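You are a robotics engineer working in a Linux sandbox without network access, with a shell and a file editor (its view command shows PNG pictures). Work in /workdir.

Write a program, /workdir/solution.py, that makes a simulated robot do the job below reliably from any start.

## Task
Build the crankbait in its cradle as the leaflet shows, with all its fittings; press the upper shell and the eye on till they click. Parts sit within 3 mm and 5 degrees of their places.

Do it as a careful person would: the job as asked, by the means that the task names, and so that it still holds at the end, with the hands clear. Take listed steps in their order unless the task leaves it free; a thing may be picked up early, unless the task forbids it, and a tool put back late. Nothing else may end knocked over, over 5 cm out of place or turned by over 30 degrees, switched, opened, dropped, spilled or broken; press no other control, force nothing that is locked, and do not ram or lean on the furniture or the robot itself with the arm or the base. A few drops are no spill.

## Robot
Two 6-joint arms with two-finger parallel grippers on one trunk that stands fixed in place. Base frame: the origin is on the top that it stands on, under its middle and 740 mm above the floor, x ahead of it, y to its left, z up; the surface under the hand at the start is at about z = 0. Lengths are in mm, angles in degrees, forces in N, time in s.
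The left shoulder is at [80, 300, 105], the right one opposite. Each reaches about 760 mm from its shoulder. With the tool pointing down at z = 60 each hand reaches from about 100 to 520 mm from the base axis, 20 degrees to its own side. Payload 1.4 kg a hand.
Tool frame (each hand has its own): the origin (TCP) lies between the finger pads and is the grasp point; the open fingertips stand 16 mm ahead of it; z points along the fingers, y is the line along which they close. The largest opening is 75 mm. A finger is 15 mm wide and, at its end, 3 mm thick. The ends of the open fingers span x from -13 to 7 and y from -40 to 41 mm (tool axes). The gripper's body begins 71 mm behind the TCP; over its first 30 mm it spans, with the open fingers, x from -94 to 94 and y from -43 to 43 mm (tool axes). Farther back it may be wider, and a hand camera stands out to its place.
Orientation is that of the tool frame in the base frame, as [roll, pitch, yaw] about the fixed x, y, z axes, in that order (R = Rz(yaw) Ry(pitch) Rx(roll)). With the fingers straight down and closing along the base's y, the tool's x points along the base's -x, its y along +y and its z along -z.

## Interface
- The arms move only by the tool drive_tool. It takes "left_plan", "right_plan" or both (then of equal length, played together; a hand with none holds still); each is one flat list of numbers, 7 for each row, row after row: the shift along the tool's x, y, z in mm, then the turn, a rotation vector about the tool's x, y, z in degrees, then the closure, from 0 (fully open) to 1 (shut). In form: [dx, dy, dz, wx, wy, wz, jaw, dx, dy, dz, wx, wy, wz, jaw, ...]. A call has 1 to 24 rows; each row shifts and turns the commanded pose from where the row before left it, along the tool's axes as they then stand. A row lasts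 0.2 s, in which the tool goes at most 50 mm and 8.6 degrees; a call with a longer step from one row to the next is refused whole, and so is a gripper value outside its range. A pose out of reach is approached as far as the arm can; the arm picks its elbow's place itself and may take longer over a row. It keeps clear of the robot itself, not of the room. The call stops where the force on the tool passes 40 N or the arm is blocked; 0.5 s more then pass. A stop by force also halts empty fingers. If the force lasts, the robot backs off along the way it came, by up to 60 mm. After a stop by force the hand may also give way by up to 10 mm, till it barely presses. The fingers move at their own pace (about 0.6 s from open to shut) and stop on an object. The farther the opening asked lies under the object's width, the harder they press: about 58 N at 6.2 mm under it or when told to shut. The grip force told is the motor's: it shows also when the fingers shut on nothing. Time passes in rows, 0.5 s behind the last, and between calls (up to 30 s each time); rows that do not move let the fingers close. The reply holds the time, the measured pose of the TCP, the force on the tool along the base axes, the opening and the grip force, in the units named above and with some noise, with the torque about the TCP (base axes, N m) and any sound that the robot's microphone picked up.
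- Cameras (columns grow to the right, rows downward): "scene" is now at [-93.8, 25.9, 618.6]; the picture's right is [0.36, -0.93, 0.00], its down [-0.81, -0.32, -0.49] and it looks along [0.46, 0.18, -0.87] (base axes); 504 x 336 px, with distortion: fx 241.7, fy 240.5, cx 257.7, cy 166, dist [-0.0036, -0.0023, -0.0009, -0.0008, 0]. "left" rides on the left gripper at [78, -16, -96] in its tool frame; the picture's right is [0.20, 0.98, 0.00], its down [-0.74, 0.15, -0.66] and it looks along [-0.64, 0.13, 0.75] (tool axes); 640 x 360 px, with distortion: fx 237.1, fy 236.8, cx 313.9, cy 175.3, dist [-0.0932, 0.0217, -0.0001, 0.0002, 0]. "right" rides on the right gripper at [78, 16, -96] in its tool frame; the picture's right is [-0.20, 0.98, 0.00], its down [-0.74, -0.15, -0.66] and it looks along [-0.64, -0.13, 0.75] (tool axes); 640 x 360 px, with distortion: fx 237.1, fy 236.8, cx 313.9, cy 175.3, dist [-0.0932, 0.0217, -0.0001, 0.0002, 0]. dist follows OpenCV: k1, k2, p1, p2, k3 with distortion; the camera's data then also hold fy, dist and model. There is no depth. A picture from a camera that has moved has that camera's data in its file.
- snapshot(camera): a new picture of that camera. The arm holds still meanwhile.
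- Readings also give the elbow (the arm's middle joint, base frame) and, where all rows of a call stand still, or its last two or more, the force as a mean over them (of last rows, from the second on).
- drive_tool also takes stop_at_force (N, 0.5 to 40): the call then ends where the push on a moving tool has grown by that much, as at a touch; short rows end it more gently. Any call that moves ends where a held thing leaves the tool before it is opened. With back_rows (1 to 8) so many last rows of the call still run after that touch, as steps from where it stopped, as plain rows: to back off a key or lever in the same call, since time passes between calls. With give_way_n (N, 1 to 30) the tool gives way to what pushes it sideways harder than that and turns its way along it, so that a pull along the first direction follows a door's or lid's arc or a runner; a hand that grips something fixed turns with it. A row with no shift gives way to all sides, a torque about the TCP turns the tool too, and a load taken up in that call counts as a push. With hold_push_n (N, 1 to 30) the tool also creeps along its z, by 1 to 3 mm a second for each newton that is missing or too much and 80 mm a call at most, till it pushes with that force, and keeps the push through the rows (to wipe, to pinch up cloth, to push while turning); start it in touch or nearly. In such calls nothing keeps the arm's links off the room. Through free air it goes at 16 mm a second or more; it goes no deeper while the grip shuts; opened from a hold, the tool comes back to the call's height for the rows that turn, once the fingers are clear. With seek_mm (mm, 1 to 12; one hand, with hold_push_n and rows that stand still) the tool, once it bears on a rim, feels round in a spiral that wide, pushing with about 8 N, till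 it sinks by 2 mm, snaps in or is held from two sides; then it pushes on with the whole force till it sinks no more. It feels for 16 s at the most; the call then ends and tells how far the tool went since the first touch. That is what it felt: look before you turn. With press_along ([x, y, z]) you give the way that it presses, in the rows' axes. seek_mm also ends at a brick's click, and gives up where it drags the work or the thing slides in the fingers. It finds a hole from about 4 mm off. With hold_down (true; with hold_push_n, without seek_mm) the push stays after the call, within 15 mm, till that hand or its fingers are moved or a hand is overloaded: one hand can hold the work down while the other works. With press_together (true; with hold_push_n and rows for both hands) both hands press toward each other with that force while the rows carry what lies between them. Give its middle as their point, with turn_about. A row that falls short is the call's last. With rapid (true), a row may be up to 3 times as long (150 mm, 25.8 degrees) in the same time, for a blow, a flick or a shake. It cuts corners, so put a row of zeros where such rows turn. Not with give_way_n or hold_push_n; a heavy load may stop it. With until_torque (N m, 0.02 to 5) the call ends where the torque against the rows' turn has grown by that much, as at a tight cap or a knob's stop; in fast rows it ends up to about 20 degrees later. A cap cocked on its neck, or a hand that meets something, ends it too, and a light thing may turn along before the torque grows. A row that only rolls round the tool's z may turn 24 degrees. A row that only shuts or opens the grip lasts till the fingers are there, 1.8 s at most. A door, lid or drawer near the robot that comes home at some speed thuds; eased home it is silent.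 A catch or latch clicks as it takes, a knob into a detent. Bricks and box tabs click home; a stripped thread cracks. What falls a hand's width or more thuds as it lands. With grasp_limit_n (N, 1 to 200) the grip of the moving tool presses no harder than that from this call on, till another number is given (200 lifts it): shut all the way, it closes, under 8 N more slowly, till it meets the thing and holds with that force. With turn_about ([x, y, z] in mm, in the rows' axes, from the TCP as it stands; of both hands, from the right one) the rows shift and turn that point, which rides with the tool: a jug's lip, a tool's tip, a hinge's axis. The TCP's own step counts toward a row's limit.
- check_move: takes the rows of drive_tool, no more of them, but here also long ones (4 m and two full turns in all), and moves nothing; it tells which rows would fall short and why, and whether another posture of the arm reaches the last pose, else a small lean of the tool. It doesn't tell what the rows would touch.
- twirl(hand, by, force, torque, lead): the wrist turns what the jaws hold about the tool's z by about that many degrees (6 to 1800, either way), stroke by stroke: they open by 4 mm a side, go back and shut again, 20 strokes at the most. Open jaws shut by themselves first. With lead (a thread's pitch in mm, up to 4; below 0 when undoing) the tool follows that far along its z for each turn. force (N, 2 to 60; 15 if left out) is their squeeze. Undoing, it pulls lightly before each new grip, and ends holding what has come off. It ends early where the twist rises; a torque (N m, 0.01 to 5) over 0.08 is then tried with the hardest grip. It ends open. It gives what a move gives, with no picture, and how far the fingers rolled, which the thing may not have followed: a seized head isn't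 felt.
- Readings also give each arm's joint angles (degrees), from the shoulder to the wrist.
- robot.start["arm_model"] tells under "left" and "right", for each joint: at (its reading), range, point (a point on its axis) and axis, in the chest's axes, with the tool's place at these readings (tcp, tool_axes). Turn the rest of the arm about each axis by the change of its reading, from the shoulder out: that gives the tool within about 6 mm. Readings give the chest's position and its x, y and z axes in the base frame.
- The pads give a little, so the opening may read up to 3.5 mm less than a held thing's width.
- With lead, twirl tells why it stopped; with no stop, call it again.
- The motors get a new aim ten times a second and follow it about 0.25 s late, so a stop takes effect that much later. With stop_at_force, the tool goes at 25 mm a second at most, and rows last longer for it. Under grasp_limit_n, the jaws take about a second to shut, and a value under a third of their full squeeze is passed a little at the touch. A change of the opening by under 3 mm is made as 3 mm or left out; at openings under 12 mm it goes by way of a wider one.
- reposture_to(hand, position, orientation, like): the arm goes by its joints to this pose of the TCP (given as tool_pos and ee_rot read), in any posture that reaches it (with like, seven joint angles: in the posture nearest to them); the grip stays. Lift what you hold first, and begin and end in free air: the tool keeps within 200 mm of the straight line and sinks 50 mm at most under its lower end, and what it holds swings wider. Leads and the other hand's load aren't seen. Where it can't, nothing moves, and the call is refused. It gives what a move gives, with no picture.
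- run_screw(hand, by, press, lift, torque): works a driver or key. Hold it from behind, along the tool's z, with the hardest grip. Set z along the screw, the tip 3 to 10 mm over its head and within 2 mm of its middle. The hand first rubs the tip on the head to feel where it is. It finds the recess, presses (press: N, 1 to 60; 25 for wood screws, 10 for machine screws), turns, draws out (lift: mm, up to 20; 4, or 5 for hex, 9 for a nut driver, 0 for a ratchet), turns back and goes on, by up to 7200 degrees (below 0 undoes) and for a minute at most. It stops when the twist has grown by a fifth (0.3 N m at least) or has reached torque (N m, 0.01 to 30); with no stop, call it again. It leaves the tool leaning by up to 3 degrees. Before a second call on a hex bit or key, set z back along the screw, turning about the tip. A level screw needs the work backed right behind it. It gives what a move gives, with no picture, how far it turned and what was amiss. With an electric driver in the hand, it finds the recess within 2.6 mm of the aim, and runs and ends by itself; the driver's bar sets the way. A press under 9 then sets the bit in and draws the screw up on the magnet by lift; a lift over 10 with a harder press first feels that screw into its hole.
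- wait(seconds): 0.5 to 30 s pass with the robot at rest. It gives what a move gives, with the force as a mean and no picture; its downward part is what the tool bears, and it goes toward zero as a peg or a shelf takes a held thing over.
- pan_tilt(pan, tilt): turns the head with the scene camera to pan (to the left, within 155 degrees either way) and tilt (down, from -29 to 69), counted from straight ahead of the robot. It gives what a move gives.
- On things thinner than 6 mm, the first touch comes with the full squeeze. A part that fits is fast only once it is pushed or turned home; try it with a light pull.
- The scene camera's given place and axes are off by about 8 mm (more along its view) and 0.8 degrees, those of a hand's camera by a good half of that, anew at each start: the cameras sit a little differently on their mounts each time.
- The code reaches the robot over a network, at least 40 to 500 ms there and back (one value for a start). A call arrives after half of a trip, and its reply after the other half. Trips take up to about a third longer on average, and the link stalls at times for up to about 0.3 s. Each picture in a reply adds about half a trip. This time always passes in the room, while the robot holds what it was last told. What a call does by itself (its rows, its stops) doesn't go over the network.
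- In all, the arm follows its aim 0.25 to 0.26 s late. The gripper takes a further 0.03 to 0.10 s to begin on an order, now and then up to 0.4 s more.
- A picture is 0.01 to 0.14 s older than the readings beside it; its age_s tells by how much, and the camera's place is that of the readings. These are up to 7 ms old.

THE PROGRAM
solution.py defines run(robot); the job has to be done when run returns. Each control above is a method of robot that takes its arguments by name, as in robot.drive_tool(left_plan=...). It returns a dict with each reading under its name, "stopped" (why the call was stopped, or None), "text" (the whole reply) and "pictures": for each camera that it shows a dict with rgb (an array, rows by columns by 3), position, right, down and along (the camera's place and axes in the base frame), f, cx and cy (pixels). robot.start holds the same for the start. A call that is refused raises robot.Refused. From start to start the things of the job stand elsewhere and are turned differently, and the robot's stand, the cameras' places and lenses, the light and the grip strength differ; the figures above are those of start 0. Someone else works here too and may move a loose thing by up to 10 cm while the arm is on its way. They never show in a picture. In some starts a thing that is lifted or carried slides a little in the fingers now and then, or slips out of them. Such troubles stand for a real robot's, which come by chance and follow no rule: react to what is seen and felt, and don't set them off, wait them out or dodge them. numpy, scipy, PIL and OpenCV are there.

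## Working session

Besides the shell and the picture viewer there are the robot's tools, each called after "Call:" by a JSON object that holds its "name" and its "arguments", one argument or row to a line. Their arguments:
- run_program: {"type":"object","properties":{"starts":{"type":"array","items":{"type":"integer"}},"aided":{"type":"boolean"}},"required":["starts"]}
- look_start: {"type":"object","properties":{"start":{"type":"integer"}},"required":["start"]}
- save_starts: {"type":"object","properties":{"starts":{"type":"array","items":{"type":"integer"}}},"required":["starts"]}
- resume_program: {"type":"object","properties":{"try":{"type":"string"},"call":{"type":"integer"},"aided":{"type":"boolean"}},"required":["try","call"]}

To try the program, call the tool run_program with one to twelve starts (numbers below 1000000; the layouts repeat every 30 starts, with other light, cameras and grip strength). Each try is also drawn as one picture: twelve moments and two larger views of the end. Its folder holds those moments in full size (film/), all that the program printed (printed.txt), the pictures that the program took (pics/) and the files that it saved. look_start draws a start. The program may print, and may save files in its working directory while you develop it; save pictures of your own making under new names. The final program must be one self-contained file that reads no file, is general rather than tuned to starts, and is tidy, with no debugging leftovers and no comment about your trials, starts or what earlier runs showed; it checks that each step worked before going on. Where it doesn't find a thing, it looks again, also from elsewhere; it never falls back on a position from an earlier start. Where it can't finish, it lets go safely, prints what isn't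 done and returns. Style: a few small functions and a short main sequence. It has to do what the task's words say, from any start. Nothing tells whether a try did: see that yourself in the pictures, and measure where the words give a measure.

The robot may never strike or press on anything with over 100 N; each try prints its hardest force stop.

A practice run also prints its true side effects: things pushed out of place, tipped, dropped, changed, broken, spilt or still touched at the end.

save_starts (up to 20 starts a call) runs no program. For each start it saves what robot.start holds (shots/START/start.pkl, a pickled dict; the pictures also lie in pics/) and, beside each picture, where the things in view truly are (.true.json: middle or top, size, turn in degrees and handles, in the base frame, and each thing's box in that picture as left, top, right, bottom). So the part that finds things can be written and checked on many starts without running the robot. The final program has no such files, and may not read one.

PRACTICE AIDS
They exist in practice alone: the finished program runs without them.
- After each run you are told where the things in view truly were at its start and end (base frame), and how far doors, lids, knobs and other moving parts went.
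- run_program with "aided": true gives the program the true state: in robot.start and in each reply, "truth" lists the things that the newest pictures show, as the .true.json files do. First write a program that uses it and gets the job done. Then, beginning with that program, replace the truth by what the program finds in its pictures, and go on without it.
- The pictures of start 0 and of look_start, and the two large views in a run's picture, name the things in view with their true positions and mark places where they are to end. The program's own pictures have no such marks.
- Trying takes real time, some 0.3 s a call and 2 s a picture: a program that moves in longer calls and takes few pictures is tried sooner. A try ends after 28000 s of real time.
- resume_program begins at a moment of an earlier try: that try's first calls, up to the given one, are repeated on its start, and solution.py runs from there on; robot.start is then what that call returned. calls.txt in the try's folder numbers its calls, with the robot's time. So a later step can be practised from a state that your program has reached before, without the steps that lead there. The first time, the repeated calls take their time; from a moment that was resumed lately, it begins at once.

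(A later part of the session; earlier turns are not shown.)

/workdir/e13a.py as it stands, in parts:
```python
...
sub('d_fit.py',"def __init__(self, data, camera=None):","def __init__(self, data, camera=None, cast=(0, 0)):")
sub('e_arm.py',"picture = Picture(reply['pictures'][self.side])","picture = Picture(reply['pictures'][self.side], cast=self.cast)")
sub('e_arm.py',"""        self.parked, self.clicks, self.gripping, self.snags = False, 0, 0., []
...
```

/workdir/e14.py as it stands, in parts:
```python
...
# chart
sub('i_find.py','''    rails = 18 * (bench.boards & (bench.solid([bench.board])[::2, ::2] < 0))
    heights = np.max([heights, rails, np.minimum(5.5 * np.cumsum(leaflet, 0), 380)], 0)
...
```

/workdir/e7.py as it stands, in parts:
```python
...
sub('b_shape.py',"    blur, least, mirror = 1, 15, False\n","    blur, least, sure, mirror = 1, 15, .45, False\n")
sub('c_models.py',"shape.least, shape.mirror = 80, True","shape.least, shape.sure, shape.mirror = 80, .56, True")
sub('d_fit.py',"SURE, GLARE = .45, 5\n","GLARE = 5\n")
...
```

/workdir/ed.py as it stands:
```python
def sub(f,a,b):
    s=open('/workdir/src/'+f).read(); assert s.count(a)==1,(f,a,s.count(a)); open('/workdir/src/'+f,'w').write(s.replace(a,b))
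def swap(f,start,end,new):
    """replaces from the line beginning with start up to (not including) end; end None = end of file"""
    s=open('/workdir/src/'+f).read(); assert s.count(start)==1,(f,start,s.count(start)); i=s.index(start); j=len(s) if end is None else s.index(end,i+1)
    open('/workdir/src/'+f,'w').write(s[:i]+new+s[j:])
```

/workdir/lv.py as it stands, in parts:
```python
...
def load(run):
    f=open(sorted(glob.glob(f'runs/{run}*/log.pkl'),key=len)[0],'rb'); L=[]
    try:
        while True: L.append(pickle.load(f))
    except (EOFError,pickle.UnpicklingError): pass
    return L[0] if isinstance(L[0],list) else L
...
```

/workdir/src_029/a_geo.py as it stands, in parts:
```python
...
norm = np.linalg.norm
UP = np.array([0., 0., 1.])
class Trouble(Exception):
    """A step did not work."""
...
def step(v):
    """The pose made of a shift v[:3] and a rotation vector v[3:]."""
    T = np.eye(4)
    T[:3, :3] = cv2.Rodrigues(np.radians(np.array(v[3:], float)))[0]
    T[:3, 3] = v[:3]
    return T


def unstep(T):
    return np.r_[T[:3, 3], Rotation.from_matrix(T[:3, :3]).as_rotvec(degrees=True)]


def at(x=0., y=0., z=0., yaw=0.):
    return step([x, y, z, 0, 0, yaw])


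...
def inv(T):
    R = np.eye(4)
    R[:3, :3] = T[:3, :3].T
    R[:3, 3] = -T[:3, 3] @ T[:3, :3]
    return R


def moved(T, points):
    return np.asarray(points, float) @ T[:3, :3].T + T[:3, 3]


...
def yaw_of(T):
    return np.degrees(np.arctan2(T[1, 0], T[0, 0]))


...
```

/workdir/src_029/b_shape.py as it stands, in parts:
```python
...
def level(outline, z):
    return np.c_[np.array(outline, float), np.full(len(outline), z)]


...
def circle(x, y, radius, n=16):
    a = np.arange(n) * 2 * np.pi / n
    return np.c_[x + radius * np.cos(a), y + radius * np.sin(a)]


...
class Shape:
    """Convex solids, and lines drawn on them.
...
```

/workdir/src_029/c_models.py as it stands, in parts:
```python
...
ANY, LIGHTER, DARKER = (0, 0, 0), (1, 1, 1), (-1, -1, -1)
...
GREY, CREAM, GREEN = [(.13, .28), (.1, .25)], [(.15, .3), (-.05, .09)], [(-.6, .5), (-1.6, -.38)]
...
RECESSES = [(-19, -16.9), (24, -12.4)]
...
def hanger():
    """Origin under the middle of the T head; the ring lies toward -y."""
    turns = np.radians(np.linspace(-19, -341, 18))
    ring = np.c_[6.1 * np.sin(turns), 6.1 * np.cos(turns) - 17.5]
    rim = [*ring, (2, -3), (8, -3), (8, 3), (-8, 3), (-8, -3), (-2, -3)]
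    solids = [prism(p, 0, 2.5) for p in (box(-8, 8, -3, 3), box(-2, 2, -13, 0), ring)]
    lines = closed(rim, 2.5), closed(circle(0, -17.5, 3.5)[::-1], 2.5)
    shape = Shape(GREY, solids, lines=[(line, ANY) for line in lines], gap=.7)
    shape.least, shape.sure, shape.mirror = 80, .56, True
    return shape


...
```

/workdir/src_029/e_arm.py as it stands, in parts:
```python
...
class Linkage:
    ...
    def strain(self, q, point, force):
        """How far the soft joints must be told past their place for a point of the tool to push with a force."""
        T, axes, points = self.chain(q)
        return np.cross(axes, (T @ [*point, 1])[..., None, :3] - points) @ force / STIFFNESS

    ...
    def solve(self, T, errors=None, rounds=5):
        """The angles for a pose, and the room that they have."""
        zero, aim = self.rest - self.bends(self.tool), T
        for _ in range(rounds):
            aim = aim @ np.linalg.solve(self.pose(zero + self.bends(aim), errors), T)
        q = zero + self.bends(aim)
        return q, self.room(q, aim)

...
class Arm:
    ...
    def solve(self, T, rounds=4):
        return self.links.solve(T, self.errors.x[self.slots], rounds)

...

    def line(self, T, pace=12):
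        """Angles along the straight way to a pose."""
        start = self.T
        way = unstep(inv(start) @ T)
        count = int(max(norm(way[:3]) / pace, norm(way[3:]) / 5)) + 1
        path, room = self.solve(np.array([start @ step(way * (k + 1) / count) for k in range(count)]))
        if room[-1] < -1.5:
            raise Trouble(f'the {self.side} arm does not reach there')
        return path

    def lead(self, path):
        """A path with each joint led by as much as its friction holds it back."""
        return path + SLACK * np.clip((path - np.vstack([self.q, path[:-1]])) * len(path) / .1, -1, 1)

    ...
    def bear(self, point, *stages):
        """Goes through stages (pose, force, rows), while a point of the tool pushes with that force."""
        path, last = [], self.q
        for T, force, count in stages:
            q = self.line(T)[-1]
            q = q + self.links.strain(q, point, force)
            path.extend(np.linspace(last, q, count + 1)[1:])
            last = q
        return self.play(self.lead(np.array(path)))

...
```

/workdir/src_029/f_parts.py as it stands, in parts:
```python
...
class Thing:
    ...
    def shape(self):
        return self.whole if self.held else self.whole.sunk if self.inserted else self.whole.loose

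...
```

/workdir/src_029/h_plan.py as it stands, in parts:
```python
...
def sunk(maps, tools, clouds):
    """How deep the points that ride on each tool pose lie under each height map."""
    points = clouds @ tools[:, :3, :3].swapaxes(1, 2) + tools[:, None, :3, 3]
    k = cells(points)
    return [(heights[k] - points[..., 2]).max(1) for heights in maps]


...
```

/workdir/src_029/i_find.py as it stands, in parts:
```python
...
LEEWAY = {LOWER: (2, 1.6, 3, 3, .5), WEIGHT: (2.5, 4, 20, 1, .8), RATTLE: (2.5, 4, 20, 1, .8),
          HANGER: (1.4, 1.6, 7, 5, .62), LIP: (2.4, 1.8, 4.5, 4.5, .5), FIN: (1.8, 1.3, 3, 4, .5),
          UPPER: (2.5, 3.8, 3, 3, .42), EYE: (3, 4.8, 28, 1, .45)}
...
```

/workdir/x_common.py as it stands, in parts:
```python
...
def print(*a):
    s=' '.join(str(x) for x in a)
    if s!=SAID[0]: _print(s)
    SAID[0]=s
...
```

```bash
cd /workdir && cat > t34.py <<'EOF'
from lv import *
np.set_printoptions(precision=1,suppress=True,linewidth=220)
rows=pickle.load(open('hooks.pkl','rb'))
out=[]
for r in rows:
    if not r['tag'].startswith('hanger'): continue
    a,b=r['a'],r['b']; k=int(r['tag'][-1])-1
    seat=a['T']['lower shell']@at(*RECESSES[k],-3)
    H=inv(seat)@a['T'][r['tag']]
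    corner=moved(H,[8,3,0])
    tool=inv(seat)@a['tool']
    lag=a['q']-a['aim']
    out.append((a['side'],r['text'].split()[1],'%s %s %d'%(r['run'][:3]+r['run'][9:],r['tag'][-1],r['n']),a['q'].round(),corner,np.degrees([np.arcsin(H[2,0]),np.arcsin(H[2,1])]),yaw_of(H),tool[:3,2],r['text'].split('[')[1].split(']')[0]))
for o in sorted(out,key=lambda o:(o[0],o[3][0])):
    if o[0]=='right': print(o[1][0],o[2],o[3].astype(int),'corner',o[4],'tilt',o[5],'yaw %.1f'%o[6],'z',o[7][:2].round(1),'|',o[8])
EOF
python t34.py | head -90
```

```text
T 02677 2 297 [ 32  33  84  76  97 -57] corner [5.4 1.4 6.3] tilt [ -5.8 -10.9] yaw -0.5 z [-0.1 -0.2] |  0.8  0.4 -0.6
T 029167 2 311 [ 32  33  83  77  97 -58] corner [5.2 1.1 6.5] tilt [ -5.8 -11.1] yaw -0.7 z [-0.1 -0.2] |  0.7  0.8 -0.8
T 02531 2 316 [ 35  36  78  77  91 -35] corner [4.  1.2 5.6] tilt [ -5.9 -11.1] yaw -0.5 z [-0.1 -0.2] |  0.4  0.6 -0.2
T 028121 2 297 [ 35  38  74  81  92 -32] corner [5.3 0.9 6.8] tilt [ -5.7 -10.9] yaw -0.8 z [-0.1 -0.2] |  0.4  0.9 -0.3
T 02536 2 643 [ 37  17 106  64 100 -93] corner [5.8 1.3 6.5] tilt [ -5.8 -11. ] yaw -0.5 z [-0.1 -0.2] | 0.3 0.4 0.2
T 02666 2 293 [ 37  17 106  64 101 -91] corner [ 6.1 -0.5  6.2] tilt [ -5.7 -11.3] yaw -0.6 z [-0.1 -0.2] |  0.3  0.4 -0.2
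T 02533 2 324 [ 39  41  67  81  88 -53] corner [4.  1.  4.5] tilt [ -6.  -11.4] yaw -0.4 z [-0.1 -0. ] |  0.8  0.5 -0.1
T 02677 1 273 [ 39  29  93  77 105 -53] corner [4.9 0.9 5. ] tilt [ -6.1 -10.9] yaw -0.4 z [-0.1 -0.4] | 0.5 0.6 0.1
T 028123 2 338 [ 39  40  68  81  88 -54] corner [4.4 0.6 4.4] tilt [ -6.1 -10.9] yaw -0.3 z [-0.1 -0. ] |  0.8  0.6 -0.4
T 029156 2 337 [ 39  17 107  63 103 -90] corner [5.2 2.2 6.4] tilt [ -6.  -11.1] yaw -0.1 z [-0.1 -0.2] | 0.5 0.7 0.1
T 029167 1 285 [ 39  31  92  78 105 -49] corner [4.3 1.3 4.5] tilt [ -6.  -11.4] yaw -0.6 z [-0.1 -0.4] | -0.1  0.6  0.2
T 02531 1 293 [ 40  30  88  73  90 -32] corner [4.2 1.5 5.7] tilt [ -5.8 -10.9] yaw -0.5 z [-0.1 -0.2] |  0.2 -0.   0.7
T 02666 1 264 [ 40   9 120  59 109 -89] corner [5.3 1.3 5.7] tilt [ -5.7 -11.2] yaw -0.2 z [-0.1 -0.3] | -0.1  0.3 -0.5
T 028121 1 271 [ 40  31  86  75  91 -31] corner [5.  1.7 5.1] tilt [ -5.6 -11.1] yaw -0.6 z [-0.1 -0.2] |  0.8  0.6 -0.1
T 029156 1 314 [ 41   9 120  60 110 -87] corner [6.1 1.1 6.8] tilt [ -5.5 -11.3] yaw -0.5 z [-0.1 -0.4] |  0.7  0.7 -0.2
T 02536 1 618 [ 42   9 120  59 111 -87] corner [5.  0.6 6.9] tilt [ -5.8 -10.9] yaw -0.7 z [-0.1 -0.4] | 0.5 0.4 0. 
T 02533 1 301 [ 43  31  82  74  88 -52] corner [4.2 1.7 6.4] tilt [ -5.9 -11.1] yaw -0.4 z [-0.1 -0. ] | 0.6 0.4 0.2
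T 028123 1 313 [ 43  32  82  75  88 -50] corner [4.9 2.  7.4] tilt [ -6.  -10.9] yaw -0.5 z [-0.1 -0. ] |  0.6  0.8 -0.4
F 027113 2 297 [ 49  46  58  74  79 -40] corner [4.8 0.2 3.5] tilt [ -6.  -11.2] yaw -0.5 z [-0.1  0.2] | 14.2  7.6  3.7
F 029173 2 300 [ 49  48  53  77  79 -35] corner [5.7 0.6 4.6] tilt [ -6.  -11.1] yaw -0.6 z [-0.1  0.1] | 12.4  7.7  3.7
T 029173 2 309 [ 49  51  49  80  80 -35] corner [4.9 1.6 4.3] tilt [ -6.2 -11.1] yaw -0.6 z [-0.1  0.1] |  0.3 -0.5 -0.3
T 027113 2 305 [ 50  48  52  78  80 -39] corner [5.4 1.8 7.3] tilt [ -6.  -10.8] yaw -0.5 z [-0.1  0.1] |  0.7 -0.5 -0.3
T 02639 2 297 [53 39 71 71 85 21] corner [4.3 0.7 5.4] tilt [ -6. -11.] yaw -0.4 z [-0.1 -0. ] |  0.4  0.8 -0.3
F 028131 2 434 [ 53  52  46  68  76 -33] corner [4.1 1.2 4.4] tilt [ -6. -11.] yaw -0.4 z [-0.1  0.3] | 14.9  7.8  3.7
F 029131 2 510 [ 53  53  45  68  76 -33] corner [5.6 0.2 3.8] tilt [ -5.8 -11.2] yaw -0.7 z [-0.1  0.3] | 16.   7.6  4. 
T 029131 2 520 [ 53  56  37  74  77 -32] corner [6.  1.8 8.7] tilt [ -5.7 -10.8] yaw -0.7 z [-0.1  0.3] |  0.5 -0.2 -0.2
T 029159 2 295 [53 38 72 71 85 24] corner [4.5 1.8 5.8] tilt [ -6.  -10.8] yaw -0.6 z [-0.1 -0. ] |  0.7  0.7 -0.5
F 028131 2 446 [ 54  56  40  73  77 -32] corner [4.4 1.3 2.2] tilt [ -6.2 -11.3] yaw -0.7 z [-0.1  0.3] | 15.   7.3  3.5
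T 028131 2 456 [ 54  54  43  70  79 -32] corner [5.9 1.4 5.7] tilt [-4.2 -7.8] yaw -0.4 z [-0.1  0.3] |  0.9  0.6 -0.6
T 02541 1 289 [ 57  41  66  57  76 -26] corner [4.4 1.5 4.4] tilt [ -6.1 -11.1] yaw -0.7 z [-0.1  0.3] | 0.4 0.4 0. 
T 028131 1 407 [ 57  42  63  59  76 -29] corner [5.9 0.6 4.3] tilt [ -6. -11.] yaw -0.8 z [-0.1  0.3] |  0.8  0.8 -0. 
F 029131 1 335 [ 57  43  62  61  76 -27] corner [4.1 1.6 7.1] tilt [ -5.9 -11. ] yaw -0.5 z [-0.1  0.3] | 14.1  8.5  4.7
F 029131 1 345 [ 58  48  54  67  78 -28] corner [4.4 2.3 6.4] tilt [ -5.8 -10.8] yaw -0.5 z [-0.1  0.3] | 16.5 15.2  9.7
T 029159 1 265 [58 41 67 71 85 28] corner [5.  0.8 5.9] tilt [ -5.9 -10.9] yaw -0.7 z [-0.1 -0. ] |  0.5  0.9 -0.6
T 02639 1 272 [59 41 67 72 85 26] corner [5.6 0.8 5.4] tilt [ -5.9 -11. ] yaw -0.3 z [-0.1 -0. ] |  0.7  1.4 -0.5
T 028127 2 341 [ 59  52  46  68  74 -20] corner [4.7 0.7 7.6] tilt [ -5.9 -11. ] yaw -0.3 z [-0.1  0.3] |  0.2  0.5 -0.4
F 029127 2 329 [ 59  53  45  69  74 -22] corner [ 5.2  1.3 10.1] tilt [ -5.8 -10.6] yaw -0.4 z [-0.1  0.3] | 12.9  8.1  4.2
T 02797 2 412 [ 60  55  41  71  74 -22] corner [4.3 2.  6.9] tilt [ -6.1 -10.8] yaw -0.3 z [-0.1  0.3] |  0.1  0.7 -0.1
F 029127 2 343 [ 60  63  27  81  77 -23] corner [6.  2.8 0.4] tilt [-4.5 -8. ] yaw -0.3 z [-0.1  0.2] | 14.1  8.7  4.4
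F 02797 1 372 [ 63  43  62  59  74 -18] corner [ 5.2  1.5 10.4] tilt [ -5.8 -10.7] yaw -0.5 z [-0.1  0.3] | 17.   8.8  4. 
T 02797 1 385 [ 64  45  58  63  74 -18] corner [5.3 2.3 7.5] tilt [ -6.1 -10.8] yaw -0.5 z [-0.1  0.3] |  0.3 -0.  -0.3
F 028127 1 300 [ 64  43  62  60  75 -20] corner [5.1 0.9 8.7] tilt [ -5.8 -10.9] yaw -0.5 z [-0.1  0.3] | 13.6  9.4  5.9
T 028127 1 314 [ 64  47  55  65  76 -20] corner [4.9 1.7 7.9] tilt [ -6.  -10.9] yaw -0.6 z [-0.1  0.3] |  0.5 -0.5 -0.7
T 029127 1 292 [ 64  43  64  58  75 -19] corner [5.4 1.8 1.1] tilt [ -6.  -11.2] yaw -0.6 z [-0.1  0.3] |  0.8  0.5 -0.5
```

```bash
cd /workdir && cat > t35.py <<'EOF'
from lv import *
np.set_printoptions(precision=1,suppress=True,linewidth=220)
rows=pickle.load(open('hooks.pkl','rb'))
COR={'hanger':(8,3,0),'lip':(0,1.4,-10.8),'fin':(0,6.5,0)}
out=[]
for r in rows:
    a,b=r['a'],r['b']; kind=r['tag'].split()[0]
    plan=np.array(r['call']['kw'][a['side']+'_plan']).reshape(-1,7)
    if len(plan)!=24: continue
    T=a['tool']; c=moved(inv(T)@a['T'][r['tag']],COR[kind]); P=[]
    for row in plan:
        T=T@step(row[:6]); P.append(moved(T,c))
    P=np.array(P); seg=P[12:18]; dev=seg-np.linspace(seg[0],seg[-1],6)
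    seg=P[0:5]; 
    dq=abs(a['q']-b['q']).max()
    out.append((kind,dev[2:4,2].mean(),r['text'].split()[1][0],r['run'],r['n'],dq,norm(dev[2:4,:2].mean(0)),r['text'].split('[')[1].split(']')[0]))
for kind in COR:
    o=sorted([x for x in out if x[0]==kind],key=lambda x:x[1])
    print(kind,' '.join('%s%.1f/%.1f/%d'%(x[2],x[1],x[6],x[5]) for x in o))
EOF
python t35.py
```

```text
hanger T-3.5/2.0/12 T-1.8/0.5/12 T-1.8/0.5/13 T-1.7/0.5/12 F-1.7/0.5/16 T-1.7/0.6/13 T-1.7/0.7/13 T-1.6/0.5/16 T-1.6/0.4/14 T-1.5/0.3/12 T-1.4/0.3/12 T-1.4/0.6/13 T-1.4/0.7/15 F-1.2/1.1/12 T-1.2/1.3/11 T-1.2/0.7/12 F-1.2/1.1/12 T-1.1/0.5/12 T-1.1/1.1/10 T-1.1/0.8/15 T-1.1/0.5/12 T-1.0/0.2/15 T-1.0/0.1/14 T-0.9/0.8/11 T-0.9/1.0/12 T-0.9/1.1/17 T-0.9/0.8/11 T-0.9/0.7/10 T-0.9/1.0/11 T-0.8/0.9/10 T-0.8/1.1/10 T-0.8/0.7/10 T-0.8/1.0/11 T-0.8/1.0/11 T-0.8/0.7/10 T-0.8/1.1/12 T-0.8/0.8/12 T-0.8/0.8/11 T-0.7/1.1/13 T-0.7/0.8/12 T-0.7/0.7/10 T-0.6/0.5/10 T-0.5/0.7/11 F-0.5/0.5/9 T-0.5/0.4/13 T-0.5/0.4/13 T-0.5/0.7/11 T-0.5/0.6/13 T-0.5/0.7/11 F-0.5/0.5/9 T-0.5/0.4/14 T-0.5/0.7/11 T-0.5/0.4/11 T-0.4/0.7/11 T-0.4/0.7/10 T-0.4/0.5/10 T-0.4/0.6/10 T-0.4/0.2/13 T-0.4/0.6/10 T-0.4/0.2/12 T-0.3/0.5/10 T-0.3/0.5/12 T-0.3/0.4/11 T-0.3/0.6/12 T-0.3/0.6/9 T-0.2/0.0/12 T-0.2/0.5/11 F-0.2/0.5/11 T-0.2/0.7/10 T-0.2/0.3/13 F-0.2/0.5/10 T-0.2/0.7/10 T-0.2/0.5/10 F-0.2/0.3/14 T-0.2/0.4/12 T-0.2/0.3/13 T-0.1/0.4/14 T-0.1/0.3/12 T-0.1/0.4/13 T-0.1/0.6/12 T-0.1/0.1/12 T-0.1/0.2/9 T-0.0/0.7/9 T-0.0/0.3/12 T-0.0/0.2/12 F-0.0/0.1/12 T-0.0/0.2/10 F-0.0/0.2/12 T-0.0/0.3/11 T0.0/0.3/12 T0.1/0.3/12 F0.1/0.2/12 T0.1/0.2/14 T0.1/0.2/13 T0.2/0.1/16 T0.2/0.2/14 T0.2/0.2/14 T0.2/0.3/11 T0.2/0.1/12 T0.3/0.2/18 T0.3/0.2/15 T0.3/0.2/15 T0.5/0.5/17 T0.5/0.6/13 T0.5/0.6/13 T0.5/0.6/13 T0.5/0.6/14 T0.5/0.5/16 T0.6/0.5/16 T0.7/0.9/19 T0.7/1.1/18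 T0.7/0.3/18 T0.9/0.6/20 T1.0/1.6/20 T1.3/2.9/24 F1.3/2.9/29 T1.3/1.2/25 F1.4/3.0/28 T1.5/3.3/26 T1.6/3.0/25 T1.6/0.9/12 T1.6/0.8/12 T1.6/3.4/27 F1.6/3.1/28 F1.7/3.1/26 F1.9/3.4/26 T1.9/3.5/26 F1.9/3.7/29 T2.0/3.7/27 F2.3/4.9/32 T2.3/3.0/25 F2.3/5.0/31 T2.4/4.7/30 F2.4/4.8/32 T2.7/5.5/33 F2.7/5.9/34 T2.8/6.1/34 F3.1/5.3/34
lip T-2.4/0.3/12 T-1.7/0.6/9 T-1.7/0.6/9 T-1.4/0.6/11 T-1.4/0.2/11 T-1.3/0.2/11 T-1.3/0.5/11 T-1.3/0.5/11 T-1.1/0.8/15 T-1.0/1.2/15 T-1.0/0.8/17 T-1.0/0.8/15 T-1.0/0.2/12 T-1.0/0.3/11 T-0.9/0.8/8 T-0.9/0.5/11 F-0.9/0.2/16 T-0.8/0.4/8 T-0.8/0.4/10 T-0.6/0.3/9 T-0.4/0.8/10 T-0.3/0.8/10 T-0.3/0.7/10 T-0.1/0.4/13 T-0.1/0.6/11 T-0.1/0.5/12 T-0.1/0.5/12 T-0.1/0.4/12 T-0.0/0.4/11 T-0.0/0.4/11 F-0.0/0.5/13 F-0.0/0.5/10 T0.0/1.3/14 F0.1/0.5/10 T0.1/0.6/8 T0.1/0.5/8 F0.1/0.5/9 T0.2/0.6/11 T0.2/0.4/13 F0.2/0.4/14 F0.2/0.4/14 F0.2/0.4/14 T0.2/0.4/15 T0.2/0.7/13 T0.3/0.3/11 T0.3/0.7/15 F0.3/2.8/25 T0.3/2.8/25 T0.4/0.7/13 T0.4/0.3/13 T0.4/0.3/12 T0.4/0.3/12 T0.4/0.2/11 F0.4/0.3/4 T0.5/0.3/15 T0.5/0.3/13 T0.5/0.3/15 T0.5/0.3/15 T0.5/0.3/15 T0.6/0.4/14 T0.6/0.6/11 F0.6/2.1/26 T0.6/0.4/14 F0.7/2.1/28 T0.7/0.4/14 T0.7/0.4/14 T0.7/0.4/15 F0.7/0.3/16 F0.7/2.1/27 T0.7/0.3/16 T0.7/0.3/15 T1.6/1.8/25 T1.9/0.6/13
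fin T-4.6/1.4/13 T-4.2/1.4/11 T-2.5/0.6/12 T-2.1/0.4/12 T-1.9/0.2/10 T-1.9/0.2/10 T-1.8/0.7/13 T-1.7/0.5/12 T-1.7/0.7/12 T-1.5/0.7/12 F-1.4/0.4/16 T-1.4/1.4/11 F-1.4/0.7/13 F-1.4/0.4/16 F-1.4/0.4/16 T-1.4/0.4/13 T-1.4/0.4/13 F-1.4/0.4/16 T-1.3/0.4/12 F-1.3/0.4/17 F-1.3/0.4/16 T-1.3/0.7/16 T-1.3/0.4/15 T-1.3/0.7/14 F-1.3/0.4/16 F-1.3/0.4/12 F-1.2/0.4/16 F-1.2/0.4/16 T-1.2/0.7/15 T-1.2/0.7/16 T-1.2/1.6/12 F-1.2/0.6/17 F-1.2/0.7/15 T-1.2/0.6/15 T-1.2/0.7/14 F-1.1/0.7/15 T-1.0/0.3/9 T-1.0/0.3/10 T-1.0/0.4/12 T-1.0/0.9/15 T-0.9/1.8/11 T-0.9/0.6/16 T-0.8/0.6/15 T-0.7/0.6/13 T-0.7/0.6/14 T-0.7/0.6/13 T-0.7/0.6/14 T-0.7/0.6/14 T-0.7/0.4/14 T-0.7/0.4/14 T-0.7/0.7/15 T-0.7/2.0/11 T-0.7/0.8/16 T-0.6/0.8/16 T-0.5/1.0/10 T-0.5/1.0/10 T-0.5/0.3/12 T-0.3/1.6/12 T-0.3/1.6/12 F-0.3/1.6/12 T-0.2/0.6/10 T-0.2/0.5/10 T-0.1/0.5/10 T0.3/0.4/12 T0.3/0.4/12 T0.4/0.7/12 T1.1/0.7/12 F1.2/0.7/13 T1.2/1.1/24 T1.2/0.7/12 F1.2/1.0/26 F1.3/2.4/23 T1.3/2.4/23 F1.7/2.6/28 T1.7/2.6/23 T1.8/2.7/24
```

```bash
cd /workdir && cat > e30.py <<'EOF'
from ed import *
swap('e_arm.py','    def line(self, T, pace=12):','    def lead(self, path):','''    def straight(self, start, T, count):
        """Angles for so many steps along the straight way between two poses."""
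        way = unstep(inv(start) @ T)
        path, room = self.solve(np.array([start @ step(way * (k + 1) / count) for k in range(count)]))
        if room[-1] < -1.5:
            raise Trouble(f'the {self.side} arm does not reach there')
        return path

    def line(self, T, pace=12):
        way = unstep(inv(self.T) @ T)
        return self.straight(self.T, T, int(max(norm(way[:3]) / pace, norm(way[3:]) / 5)) + 1)

''')
sub('e_arm.py','''        path, last = [], self.q
        for T, force, count in stages:
            q = self.line(T)[-1]
            q = q + self.links.strain(q, point, force)
            path.extend(np.linspace(last, q, count + 1)[1:])
            last = q
''','''        path, start, before = [], self.T, 0 * UP
        for T, force, count in stages:
            steps = zip(self.straight(start, T, count), np.linspace(before, force, count + 1)[1:])
            path += [q + self.links.strain(q, point, push) for q, push in steps]
            start, before = T, force
''')
sub('c_models.py','''    """Origin under the middle of the T head; the ring lies toward -y."""''','''    """Origin under the middle of the T head; the ring lies toward -y. Only the head's colour tells it from its recess."""''')
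sub('c_models.py','''    shape = Shape(GREY, solids, lines=[(line, ANY) for line in lines], gap=.7)
    shape.least, shape.sure, shape.mirror = 80, .56, True
    return shape''','''    shape, sunk = (Shape(GREY, solids, lines=[(line, ANY) for line in lines], gap=.7) for _ in range(2))
    shape.least, shape.sure, shape.mirror, shape.sunk = 80, .56, True, sunk
    sunk.least, sunk.inner = 80, level(circle(0, 0, 1.2) * (5, 1), 2.5)
    return shape''')
sub('i_find.py','HANGER: (1.4, 1.6, 7, 5, .62)','HANGER: (1.4, 1.6, 7, 5, .58)')
EOF
cat ed.py; python e30.py; sed -n '/def straight/,/def move/p' src/e_arm.py; grep -n "HANGER" src/*.py; cat src/g_bench.py
```

```text
def sub(f,a,b):
    s=open('/workdir/src/'+f).read(); assert s.count(a)==1,(f,a,s.count(a)); open('/workdir/src/'+f,'w').write(s.replace(a,b))
def swap(f,start,end,new):
    """replaces from the line beginning with start up to (not including) end; end None = end of file"""
    s=open('/workdir/src/'+f).read(); assert s.count(start)==1,(f,start,s.count(start)); i=s.index(start); j=len(s) if end is None else s.index(end,i+1)
    open('/workdir/src/'+f,'w').write(s[:i]+new+s[j:])
    def straight(self, start, T, count):
        """Angles for so many steps along the straight way between two poses."""
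        way = unstep(inv(start) @ T)
        path, room = self.solve(np.array([start @ step(way * (k + 1) / count) for k in range(count)]))
        if room[-1] < -1.5:
            raise Trouble(f'the {self.side} arm does not reach there')
        return path

    def line(self, T, pace=12):
        way = unstep(inv(self.T) @ T)
        return self.straight(self.T, T, int(max(norm(way[:3]) / pace, norm(way[3:]) / 5)) + 1)

    def lead(self, path):
        """A path with each joint led by as much as its friction holds it back."""
        return path + SLACK * np.clip((path - np.vstack([self.q, path[:-1]])) * len(path) / .1, -1, 1)

    def move(self, T, pace=12):
src/c_models.py:152:WEIGHT, RATTLE, HANGER, FIN, LIP, EYE = weight(), rattle(), hanger(), fin(), lip(), eye()
src/f_parts.py:153:    hangers = [Part(f'hanger {k + 1}', HANGER, lower, at(x, y, -3), 3, hanger_grips(), at(-66 + 50 * k, -52, 22.3),
src/h_plan.py:106:            leaning = turn(x=tilt) if part.shape is HANGER or part.shape is LIP and tilt >= 90 else turn(y=tilt)
src/i_find.py:9:          HANGER: (1.4, 1.6, 7, 5, .58), LIP: (2.4, 1.8, 4.5, 4.5, .5), FIN: (1.8, 1.3, 3, 4, .5),
src/i_find.py:121:             HANGER: [flat, [(40, 0), (-40, 0)]][:1 + uneven]}.get(thing.shape, [flat])
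src/i_find.py:182:        if found.score > (.65 if part.slug or part.shape is HANGER else .5):
src/j_skills.py:200:    return bench.look(arm) if arm.load.round or arm.load.shape is HANGER else track(bench, arm)


# ---------------------------------------------------------------- what is known of the table

CORNER, CELLS = np.array([-150, -750]), np.array([900, 1600])


def cells(points):
    k = np.clip((points[..., :2] - CORNER + .5).astype(int), 0, CELLS - 1)
    return k[..., 0], k[..., 1]


def heap(heights, solid):
    """Raises a height map to the top of a convex solid."""
    faces = np.unique(ConvexHull(solid).equations.round(5), axis=0)
    (x0, y0, _), (x1, y1, _) = np.floor(solid.min(0)), np.ceil(solid.max(0))
    grid = np.mgrid[x0:x1 + 1, y0:y1 + 1].reshape(2, -1).T
    meet = (.5 - grid @ faces[:, :2].T - faces[:, 3]) / (faces[:, 2] + 1e-7)
    top, bottom = meet[:, faces[:, 2] >= 0].min(1), meet[:, faces[:, 2] < 0].max(1)
    k = cells(grid[top > bottom])
    heights[k] = np.maximum(heights[k], top[top > bottom] - .5)


class Bench:
    """The arms, and the things on the table as far as they are known."""

    def __init__(self, robot):
        self.robot, self.errors = robot, Errors()
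        self.arms = [Arm(robot, side, self.errors) for side in ('left', 'right')]
        self.cradle, self.board = Thing('cradle', CRADLE), Thing('board', BOARD)
        self.parts = leaflet(self.cradle)
        self.things = [self.cradle, self.board, *self.parts]
        self.clutter, self.boards, self.bumps = None, None, np.full(CELLS, -1, np.float32)
        self.pictures, self.explained, self.surveyed = [], False, False

    @property
    def clicks(self):
        return sum(arm.clicks for arm in self.arms)

    def snapped(self, part):
        """Whether a part that has to be pressed on has clicked since it was taken up."""
        return bool(part.spots and part.grip) and self.clicks > part.clicks

    @property
    def oriented(self):
        """Whether the last look showed the cradle or a shell in it."""
        return any(thing.seen for thing in self.things if thing is not self.board)

    def known(self):
        return [thing for thing in self.things if thing.known]

    def covered(self, thing):
        """Whether a thing is the lower shell, with the upper one on it or just over it."""
        return thing.shape is LOWER and any(other.shape is UPPER and norm(other.middle - thing.middle) < 40
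                                            for other in self.known())

    def solid(self, things=None, but=None):
        """A height map of these things, or of all that are known to lie on the table."""
        heights = np.full(CELLS, -1, np.float32)
        for thing in self.things if things is None else things:
            if thing.known and not thing.held and (but is None or but not in (thing, thing.anchor)):
                for solid in thing.shape.solids + thing.shape.supports:
                    heap(heights, moved(thing.T, solid))
        return heights

    def ground(self, but=None):
        """Two height maps: what a hand must not touch, and what it had better keep off."""
        heights = np.maximum(self.solid(but=but), self.bumps)
        return np.maximum([grown(heights, 1), grown(heights, 5) + 3], self.clutter)

    def floor(self, part):
        """A height map of what a part may lie on."""
        shells = [other for other in self.parts if other.shell and other.placed]
        heights = self.solid([self.cradle, self.board, *shells], part)
        return np.maximum(heights, 12 * self.boards.repeat(2, 0).repeat(2, 1))

    def mark(self, thing, T):
        """Makes a level thing a landmark."""
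        thing.anchor, thing.offset = Mark(self.errors, T), at(z=T[2, 3])

    def stage(self, picture, arm):
        """Tells a picture where its camera truly stood, and what may hide things in it."""
        picture.camera = arm.T @ arm.mount
        picture.screens = [(shape(arm.opening), arm.T, 1) for shape in (fingers, palm)]
        picture.screens += [(thing.shape, thing.T, -1 if thing.shell else .5) for thing in self.known()]

    def sight(self, arm, picture, thing):
        """Learns from how a landmark shows; false if it does not show."""
        self.errors.cov[thing.anchor.slots, thing.anchor.slots] += (.05, .05, .02) if thing in self.parts else .005
        if norm(thing.T[:3, 3] - picture.eye) > 520 or len(picture.edges(thing.shape, thing.T)[0]) < 70:
            return False
        loose = spread(10, 10, 10, 4, 4, 4)
        found = locate(picture, thing.shape, [thing.T], loose, 6)
        if found.score < .6:
            found = locate(picture, thing.shape, [thing.T @ turn(z=yaw) for yaw in range(-8, 9, 2)], loose, 36)
        if found.score < .55 or found.count < 60:
            return False
        shown = inv(found.T) @ picture.camera
        return self.errors.learn(lambda: unstep(shown @ inv(arm.T @ arm.mount) @ thing.T),
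                                 np.r_[arm.slots, thing.anchor.slots],
                                 3 * found.cov + spread(.1, .1, .1, .1, .1, .05))

    def look(self, arm):
        """Takes a picture with a hand's camera and sets the arm's errors by the landmarks in it."""
        picture = arm.snapshot()
        for thing in self.things:
            thing.seen = False
            if isinstance(thing.anchor, Mark) and not self.covered(thing):
                self.stage(picture, arm)
                thing.seen = self.sight(arm, picture, thing)
        self.stage(picture, arm)
        return picture
```

```bash
cd /workdir && python lv.py 029_start172 150 185 c | cut -c1-230 | head -60; cat src/h_plan.py
```

```text
#150 weight 1 view<seated<g l tip [360.9 102.4  81.1] o65.2 F-1.3 cbl fit [296.2 154.7  13.2] y11.6 t4.0 s0.99 n140 true [291, 155, 23] y164 t0
  >> seated True
     #151 drive_tool left 9 t 368.1 [234.2, -0.9, 174.9] F [-0.6, -3.5, 0.9] open 65.2 0.0 
#152 weight 2 view<survey<take_stock l tip [238.4  -7.2 166.6] o65.2 F0.9 cbl 
     #153 drive_tool left 13 t 373.7 [324.3, 413.9, 178.2] F [2.3, -0.4, 1.0] open 65.2 0.1 
#154 weight 2 view<survey<take_stock l tip [327.1 418.6 170.7] o65.2 F1.0 c 
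     #155 drive_tool left 9 t 377.7 [405.9, 116.7, 178.0] F [-2.1, 3.2, -1.6] open 65.2 0.1 
#156 weight 2 view<survey<take_stock l tip [412.2 115.3 171.7] o65.2 F-1.6 cbl 
     #157 drive_tool left 13 t 383.0 [362.7, 564.6, 179.5] F [-4.4, -1.7, -2.4] open 65.2 0.2 
#158 weight 2 view<survey<take_stock l tip [362.8 569.5 171.2] o65.2 F-2.4  
     #159 drive_tool left 22 t 389.6 [239.1, 142.9, 151.6] F [2.4, 0.1, 0.1] open 65.2 0.0 
#160 weight 2 view<survey<take_stock l tip [241.6 138.8 133. ] o65.2 F0.1 cbl 
     #161 drive_tool left 4 t 393.0 [262.7, 285.2, 124.8] F [-1.7, -1.9, -2.2] open 65.2 0.1 
#162 weight 2 view<survey<take_stock l tip [267.6 288.3 107.1] o65.2 F-2.2  
     #163 drive_tool left 21 t 399.4 [24.4, 605.0, 189.3] F [1.2, -1.0, -2.2] open 65.2 0.0 
#164 weight 2 view<survey<take_stock l tip [ 22.4 610.  167.6] o65.2 F-2.2  
     #165 drive_tool left 18 t 405.3 [417.6, 218.3, 173.2] F [-3.1, -0.9, -3.2] open 65.2 0.0 
#166 weight 2 view<survey<take_stock l tip [422.2 213.2 155.7] o65.2 F-3.2 cbl 
     #167 drive_tool left 5 t 409.2 [425.7, 62.1, 186.4] F [-3.7, 2.3, -2.7] open 65.2 0.1 
#168 weight 2 view<survey<take_stock l tip [428.8  53.2 169.7] o65.2 F-2.7 cbl 
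     #169 drive_tool left 20 t 416.1 [306.6, 389.2, 540.9] F [0.3, 0.2, -0.8] open 65.2 0.1 
     #170 reposture_to right 0 t 417.1 [301.1, -387.7, 545.8] F [-0.7, 0.2, 1.8] open 24.6 0.1 
     #171 drive_tool right 22 t 422.4 [424.1, -253.0, 168.6] F [0.9, -0.2, 1.2] open 24.6 0.2 
#172 weight 2 view<survey<take_stock r tip [ 430.1 -256.4  159.8] o24.6 F1.2 b 
     #173 drive_tool right 9 t 426.6 [245.6, -386.6, 123.1] F [0.1, 0.0, 0.2] open 24.6 0.0 stopped in row 9 (right hand): the force on the tool passed its limit at 40 N (the readings are from after the stop); the commanded pose i
     #174 reposture_to right 0 t 428.1 [246.1, -386.3, 123.0] F [-0.4, -1.1, -0.1] open 24.6 0.0 
     #175 drive_tool right 10 t 431.1 [191.0, -131.3, 110.3] F [-0.4, -2.2, -0.7] open 24.6 0.1 
#176 weight 2 view<survey<take_stock r tip [ 196.6 -127.6   95.7] o24.6 F-0.7 cbl fit [  95.  -221.     6.4] y10.8 t89.9 s0.48 n80 true [372, -89, 22] y92 t0
     #177 drive_tool right 5 t 435.0 [230.7, -253.7, 111.3] F [0.9, 3.0, 0.4] open 24.6 0.0 
#178 weight 2 view<survey<take_stock r tip [ 235.2 -252.4   98.3] o24.6 F0.4 b fit [  94.9 -226.7    3.8] y42.3 t89.9 s0.54 n80 true [372, -89, 22] y92 t0
     #179 drive_tool right 4 t 438.2 [269.3, -350.9, 145.8] F [-0.7, 0.5, -1.8] open 24.6 0.0 
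#180 weight 2 view<survey<take_stock r tip [ 272.8 -352.9  134.4] o24.6 F-1.8  
     #181 drive_tool right 8 t 441.9 [405.0, -133.9, 165.1] F [-2.7, -3.9, -2.2] open 24.6 0.1 
#182 weight 2 view<survey<take_stock r tip [ 412.5 -134.2  156. ] o24.6 F-2.2 cb 
     #183 drive_tool right 3 t 455.8 [348.0, -86.6, 95.7] F [0.5, -0.3, 1.4] open 24.6 0.0 
#184 weight 2 view<examine<find r tip [354.5 -85.   84.6] o24.6 F1.4 cbl fit [373.9 -91.3  12.1] y-0.0 t2.6 s0.93 n48 true [372, -89, 22] y92 t0
     #185 drive_tool right 24 t 463.2 [351.3, -87.3, 95.9] F [-2.3, -1.5, -1.5] open 24.6 0.1 


# ---------------------------------------------------------------- planning

GAP, HOVER = 6, 36


def hand_cloud():
    """Points on the hand with its fingers shut, and the way that each goes as they open."""
    finger = [(x, y, z) for z in (16, 13, 10, 6, 2, -3, -9, -16, -23, -30, -38)
              for x in np.linspace(7, np.interp(z, [-46, -30, -9, 16], [-70, -47, -27, -4.5]), 5)
              for y in np.linspace(0, GAP + np.interp(z, [-46, -30, -9, 16], [30, 16.2, 7.7, 2.8]), 3)]
    body = [*itertools.product(np.linspace(-90, 7, 9), np.linspace(-52, 52, 9), [-46]),
            *itertools.product((62, 78, 94), (-32, 0, 32), (-80, -112)),
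            *np.vstack([level(circle(-44, 0, 42, 8), z) for z in (-100, -150, -200, -250)])]
    return (np.vstack([finger, np.multiply(finger, (1, -1, 1)), body]),
            np.repeat([(0, .5, 0), (0, -.5, 0), (0, 0, 0)], [len(finger), len(finger), len(body)], axis=0))


HAND, SPREAD = hand_cloud()


def cloud(arm):
    """Points on a hand and on what it holds, in the tool frame."""
    points = HAND + (arm.opening - 2 * GAP * (not arm.load)) * SPREAD
    return np.vstack([points, moved(arm.load.offset, arm.load.shape.corners)]) if arm.load else points


def sunk(maps, tools, clouds):
    """How deep the points that ride on each tool pose lie under each height map."""
    points = clouds @ tools[:, :3, :3].swapaxes(1, 2) + tools[:, None, :3, 3]
    k = cells(points)
    return [(heights[k] - points[..., 2]).max(1) for heights in maps]


def effort(arm, tools, widths, ground, hover=HOVER, slack=0):
    """How awkward each tool pose is; infinite where it cannot be had, even with some slack."""
    shape, widths = tools.shape[:-2], np.broadcast_to(widths, tools.shape[:-2]).ravel()
    tools = tools.reshape(-1, 4, 4)
    cost = np.full(len(tools), np.inf)
    likely = np.nonzero((arm.links.solve(tools, rounds=0)[1] > -8) & (tools[:, 2, 2] < -.5))[0]
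    for k in np.array_split(likely, len(likely) // 400 + 1):
        q, room = arm.solve(tools[k], 2)
        room = np.minimum(room - 2.5, arm.solve(at(z=hover) @ tools[k], 2)[1]) if hover else room - 2.5
        hard, soft = sunk(ground, tools[k], HAND + widths[k, None, None] * SPREAD)
        steep = np.maximum(-tools[k, 2, :3] @ unit(np.array([-78, 0, 112])), .2)
        awkward = np.minimum(1 / steep ** 2 - 1, 7) + 4 * (1 + tools[k, 2, 2])
        tight = np.maximum([(8 - room) / 3, soft / 4, 2 * hard, (60 - q[:, 2]) / 3 * bool(hover)], 0).sum(0)
        snagged = sum(np.maximum(0, 6 - norm(q - snag, axis=1) / 5) for snag in arm.snags)
        cost[k] = np.where((room > -slack / 2) & (hard < .1 + slack), awkward + tight + snagged, np.inf)
    return cost.reshape(shape)


def free_stops(part, ground):
    """Poses for a part on the bare mat (spot, yaw), and how tight a place each is."""
    room = cv2.distanceTransform((ground[1] < 3).astype(np.uint8), cv2.DIST_L2, 5)
    spots = np.mgrid[130:460:30, -330:460:30].reshape(2, -1).T
    spots = spots[np.argsort(norm(spots - (200, 0), axis=1))]
    stops = np.array([at(*spot, -part.foot) for spot in spots])[:, None] @ [turn(z=yaw) for yaw in range(0, 360, 15)]
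    corners = np.vstack(part.shape.solids)
    body = np.vstack([corners, (corners + corners.mean(0)) / 2])
    room = room[cells(body @ stops[..., :3, :3].swapaxes(-1, -2) + stops[..., None, :3, 3])].min(-1)
    good = np.nonzero(room.max(1) > 12)[0][:36]
    return stops[good], np.where(room > 8, np.maximum(30 - room, 0) / 4, np.inf)[good]


def route(bench, part, aside=False):
    """A part's next move, to its seat or to a stop on the mat.

    Gives the arm, the grip, the poses in which to take and to leave the part, and whether that is its seat.
    A shell that cannot be had otherwise is taken as if it lay rolled a little to one side.
    """
    ground, holder = bench.ground(part), part.anchor if part.held else None
    grips = part.grips + ([Grip(inv(part.offset), holder.opening)] if holder else [])
    G, widths, extra = (np.array([getattr(grip, key) for grip in grips]) for key in ('T', 'width', 'cost'))

    def table(poses, wanted, slack=0):
        cost = np.full(poses.shape[:-2] + wanted.shape, np.inf)
        for a, (arm, k) in enumerate(zip(bench.arms, wanted)):
            cost[..., a, k] = effort(arm, poses[..., None, :, :] @ G[k], widths[k], ground, slack=slack) + extra[k] / 2
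        return cost

    every = np.ones((2, len(grips)), bool)
    rolled = [part.T @ turn(x=roll) for roll in (-12, 12) if part.shell]
    starts, ends = np.array([*rolled, *part.twins(part.T)]), part.twins(at(z=part.rise) @ part.goal)
    take, give = table(starts, every & (not holder), 3 * (part.tries > 6)), table(ends, every)
    take[:len(rolled)] += 60
    if holder:
        take[-1, bench.arms.index(holder), -1] = 0
        give[..., -1] = table(ends, take[-1] == 0, 4)[..., -1]
    if part.hook:
        entry = table(at(z=part.depth) @ ends @ part.hook.entry, every, 4)
        give = np.maximum(give, np.minimum(entry, give + 15))
    total = take.min(0) + give + 1000 * aside
    seats, bother = len(ends), 25 if part.shape is LIP else 7 if part.slug else 12
    if total.min() > bother + 2:
        stops, tight = free_stops(part, ground)
        onward = (table(stops, np.isfinite(give.min(0))) + give.min(0)).min((2, 3))
        onward = onward.min(1, keepdims=True) if part.round else onward
        onward = np.minimum(onward, 40 + norm(stops[..., :3, 3] - part.goal[:3, 3], axis=-1) / 20)
        askew = holder or starts[len(rolled):, 2, 2].max() < .9
        for tilt in (0, -8, 8, -16, 16, 90, 104) if askew else (0,):
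            trouble = bother + (tilt / 10) ** 2 + 40 * (0 < abs(tilt) < 90 and part.shape is LIP)
            if trouble > total.min():
                break
            leaning = turn(x=tilt) if part.shape is HANGER or part.shape is LIP and tilt >= 90 else turn(y=tilt)
            leave = at(z=part.foot - moved(leaning, part.shape.corners)[:, 2].min()) @ stops @ leaning
            if tilt == 90:
                onward = np.minimum(table(leave, every & (G[:, 2, 2] < -.5)).min((2, 3)), 60)
            cost = take.min(0) + table(at(z=2) @ leave, np.isfinite(take.min(0)), 4 if holder else 2) + trouble
            total = np.concatenate([total, (cost + (onward + tight)[..., None, None]).reshape(-1, *every.shape)])
            ends = np.concatenate([ends, leave.reshape(-1, 4, 4)])
    if not np.isfinite(total.min()):
        raise Trouble(f'no hand can move the {part.name}')
    end, a, g = np.unravel_index(total.argmin(), total.shape)
    return bench.arms[a], grips[g], starts[take[:, a, g].argmin()], ends[end], end < seats


def swing(bench, arm, goal):
    """Takes an arm to joint angles, over what stands on the table."""
    if arm.parked or arm.adrift or abs(arm.trim).max() > 1.5:
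        arm.reset_aim()
    start, ground, points = arm.aim + arm.trim, bench.ground()[1:], cloud(arm)
    s = np.linspace(0, 1, 41)[:, None]
    bump, options = np.minimum(1, 6 * np.minimum(s, 1 - s)), []
    for lift in (0, 3, 6, 10, 15, 22, 30, 40):
        path = start + (goal - start) * (np.clip(1.25 * s - .125, 0, 1) if lift else s) - bump * [0, lift, 0, 0, 0, 0]
        path[:, 1] = np.maximum(path[:, 1], min(-50, start[1], goal[1]))
        poses = arm.pose(path)
        away = np.minimum(*(norm(poses[:, :2, 3] - end[:2, 3], axis=1) for end in poses[[0, -1]]))
        depth = sunk(ground, poses, points)[0] + np.minimum(8 + away / 2, 30)
        cramp = np.maximum(-arm.links.room(path, poses), 0).sum()
        options.append((np.maximum(depth, 0).sum() + 100 * cramp + lift, lift, path, poses))
    _, _, path, poses = min(options, key=lambda option: option[:2])
    hops = np.array([unstep(inv(a) @ b) for a, b in zip(poses, poses[1:])])
    pace = [norm(hops[:, :3], axis=1) / 38, norm(hops[:, 3:], axis=1) / 7.5, abs(np.diff(path[:, 0])) / 7]
    rows = np.r_[0, np.cumsum(np.max(pace, 0) + 1e-6)]
    marks = np.linspace(0, rows[-1], int(rows[-1]) + 2)[1:]
    if not arm.play(np.array([np.interp(marks, rows, angles) for angles in path.T]).T):
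        raise Trouble(f'the {arm.side} arm was stopped on its way')


def park(bench, arm):
    if not arm.parked:
        swing(bench, arm, PARKED)
        arm.parked = True


def travel(bench, arm, T):
    """Takes a hand to a pose in free air, with the other one out of the way."""
    park(bench, bench.arms[arm is bench.arms[0]])
    swing(bench, arm, arm.solve(T)[0])


def view(bench, point, distance, arms=None, shun=()):
    """Looks at a point from about a distance, and from another side than any of the eyes to shun."""
    ground, options = [bench.ground()[1] + margin for margin in (10, 50)], []
    turned = np.array([hand(0, 0, 0, yaw, lean) for yaw in range(0, 360, 15) for lean in range(-30, 56, 7)])
    for arm, farther, aside in itertools.product(arms or bench.arms, (1, .85, 1.25), (0, -.55, .55)):
        cameras, tools = turned @ arm.mount, turned.copy()
        rays = cameras[:, :3, :3] @ unit(np.array([aside, -.35, 1]))
        tools[:, :3, 3] = point - farther * distance * rays - cameras[:, :3, 3]
        cost = 3 * arm.parked + 8 * abs(farther - 1) + 3 * abs(aside) + 6 * (1 + rays[:, 2])
        cost += abs(arm.links.solve(tools, rounds=0)[0] - arm.q).max(1) / 100
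        for eye in shun:
            apart = .4 if norm((eye - point)[:2]) < 1 else .85
            cost += 12 * np.maximum(0, 1 - norm(rays - unit(point - eye), axis=1) / apart)
        k = cost < min([option[0] for option in options], default=np.inf)
        if k.any():
            cost = cost[k] + effort(arm, tools[k], 75, ground, 0)
            options.append((cost.min(), arm, tools[k][cost.argmin()]))
    cost, arm, T = min(options, key=lambda option: option[0])
    if not np.isfinite(cost):
        raise Trouble('no hand camera can look there')
    travel(bench, arm, T)
    return bench.look(arm)
```

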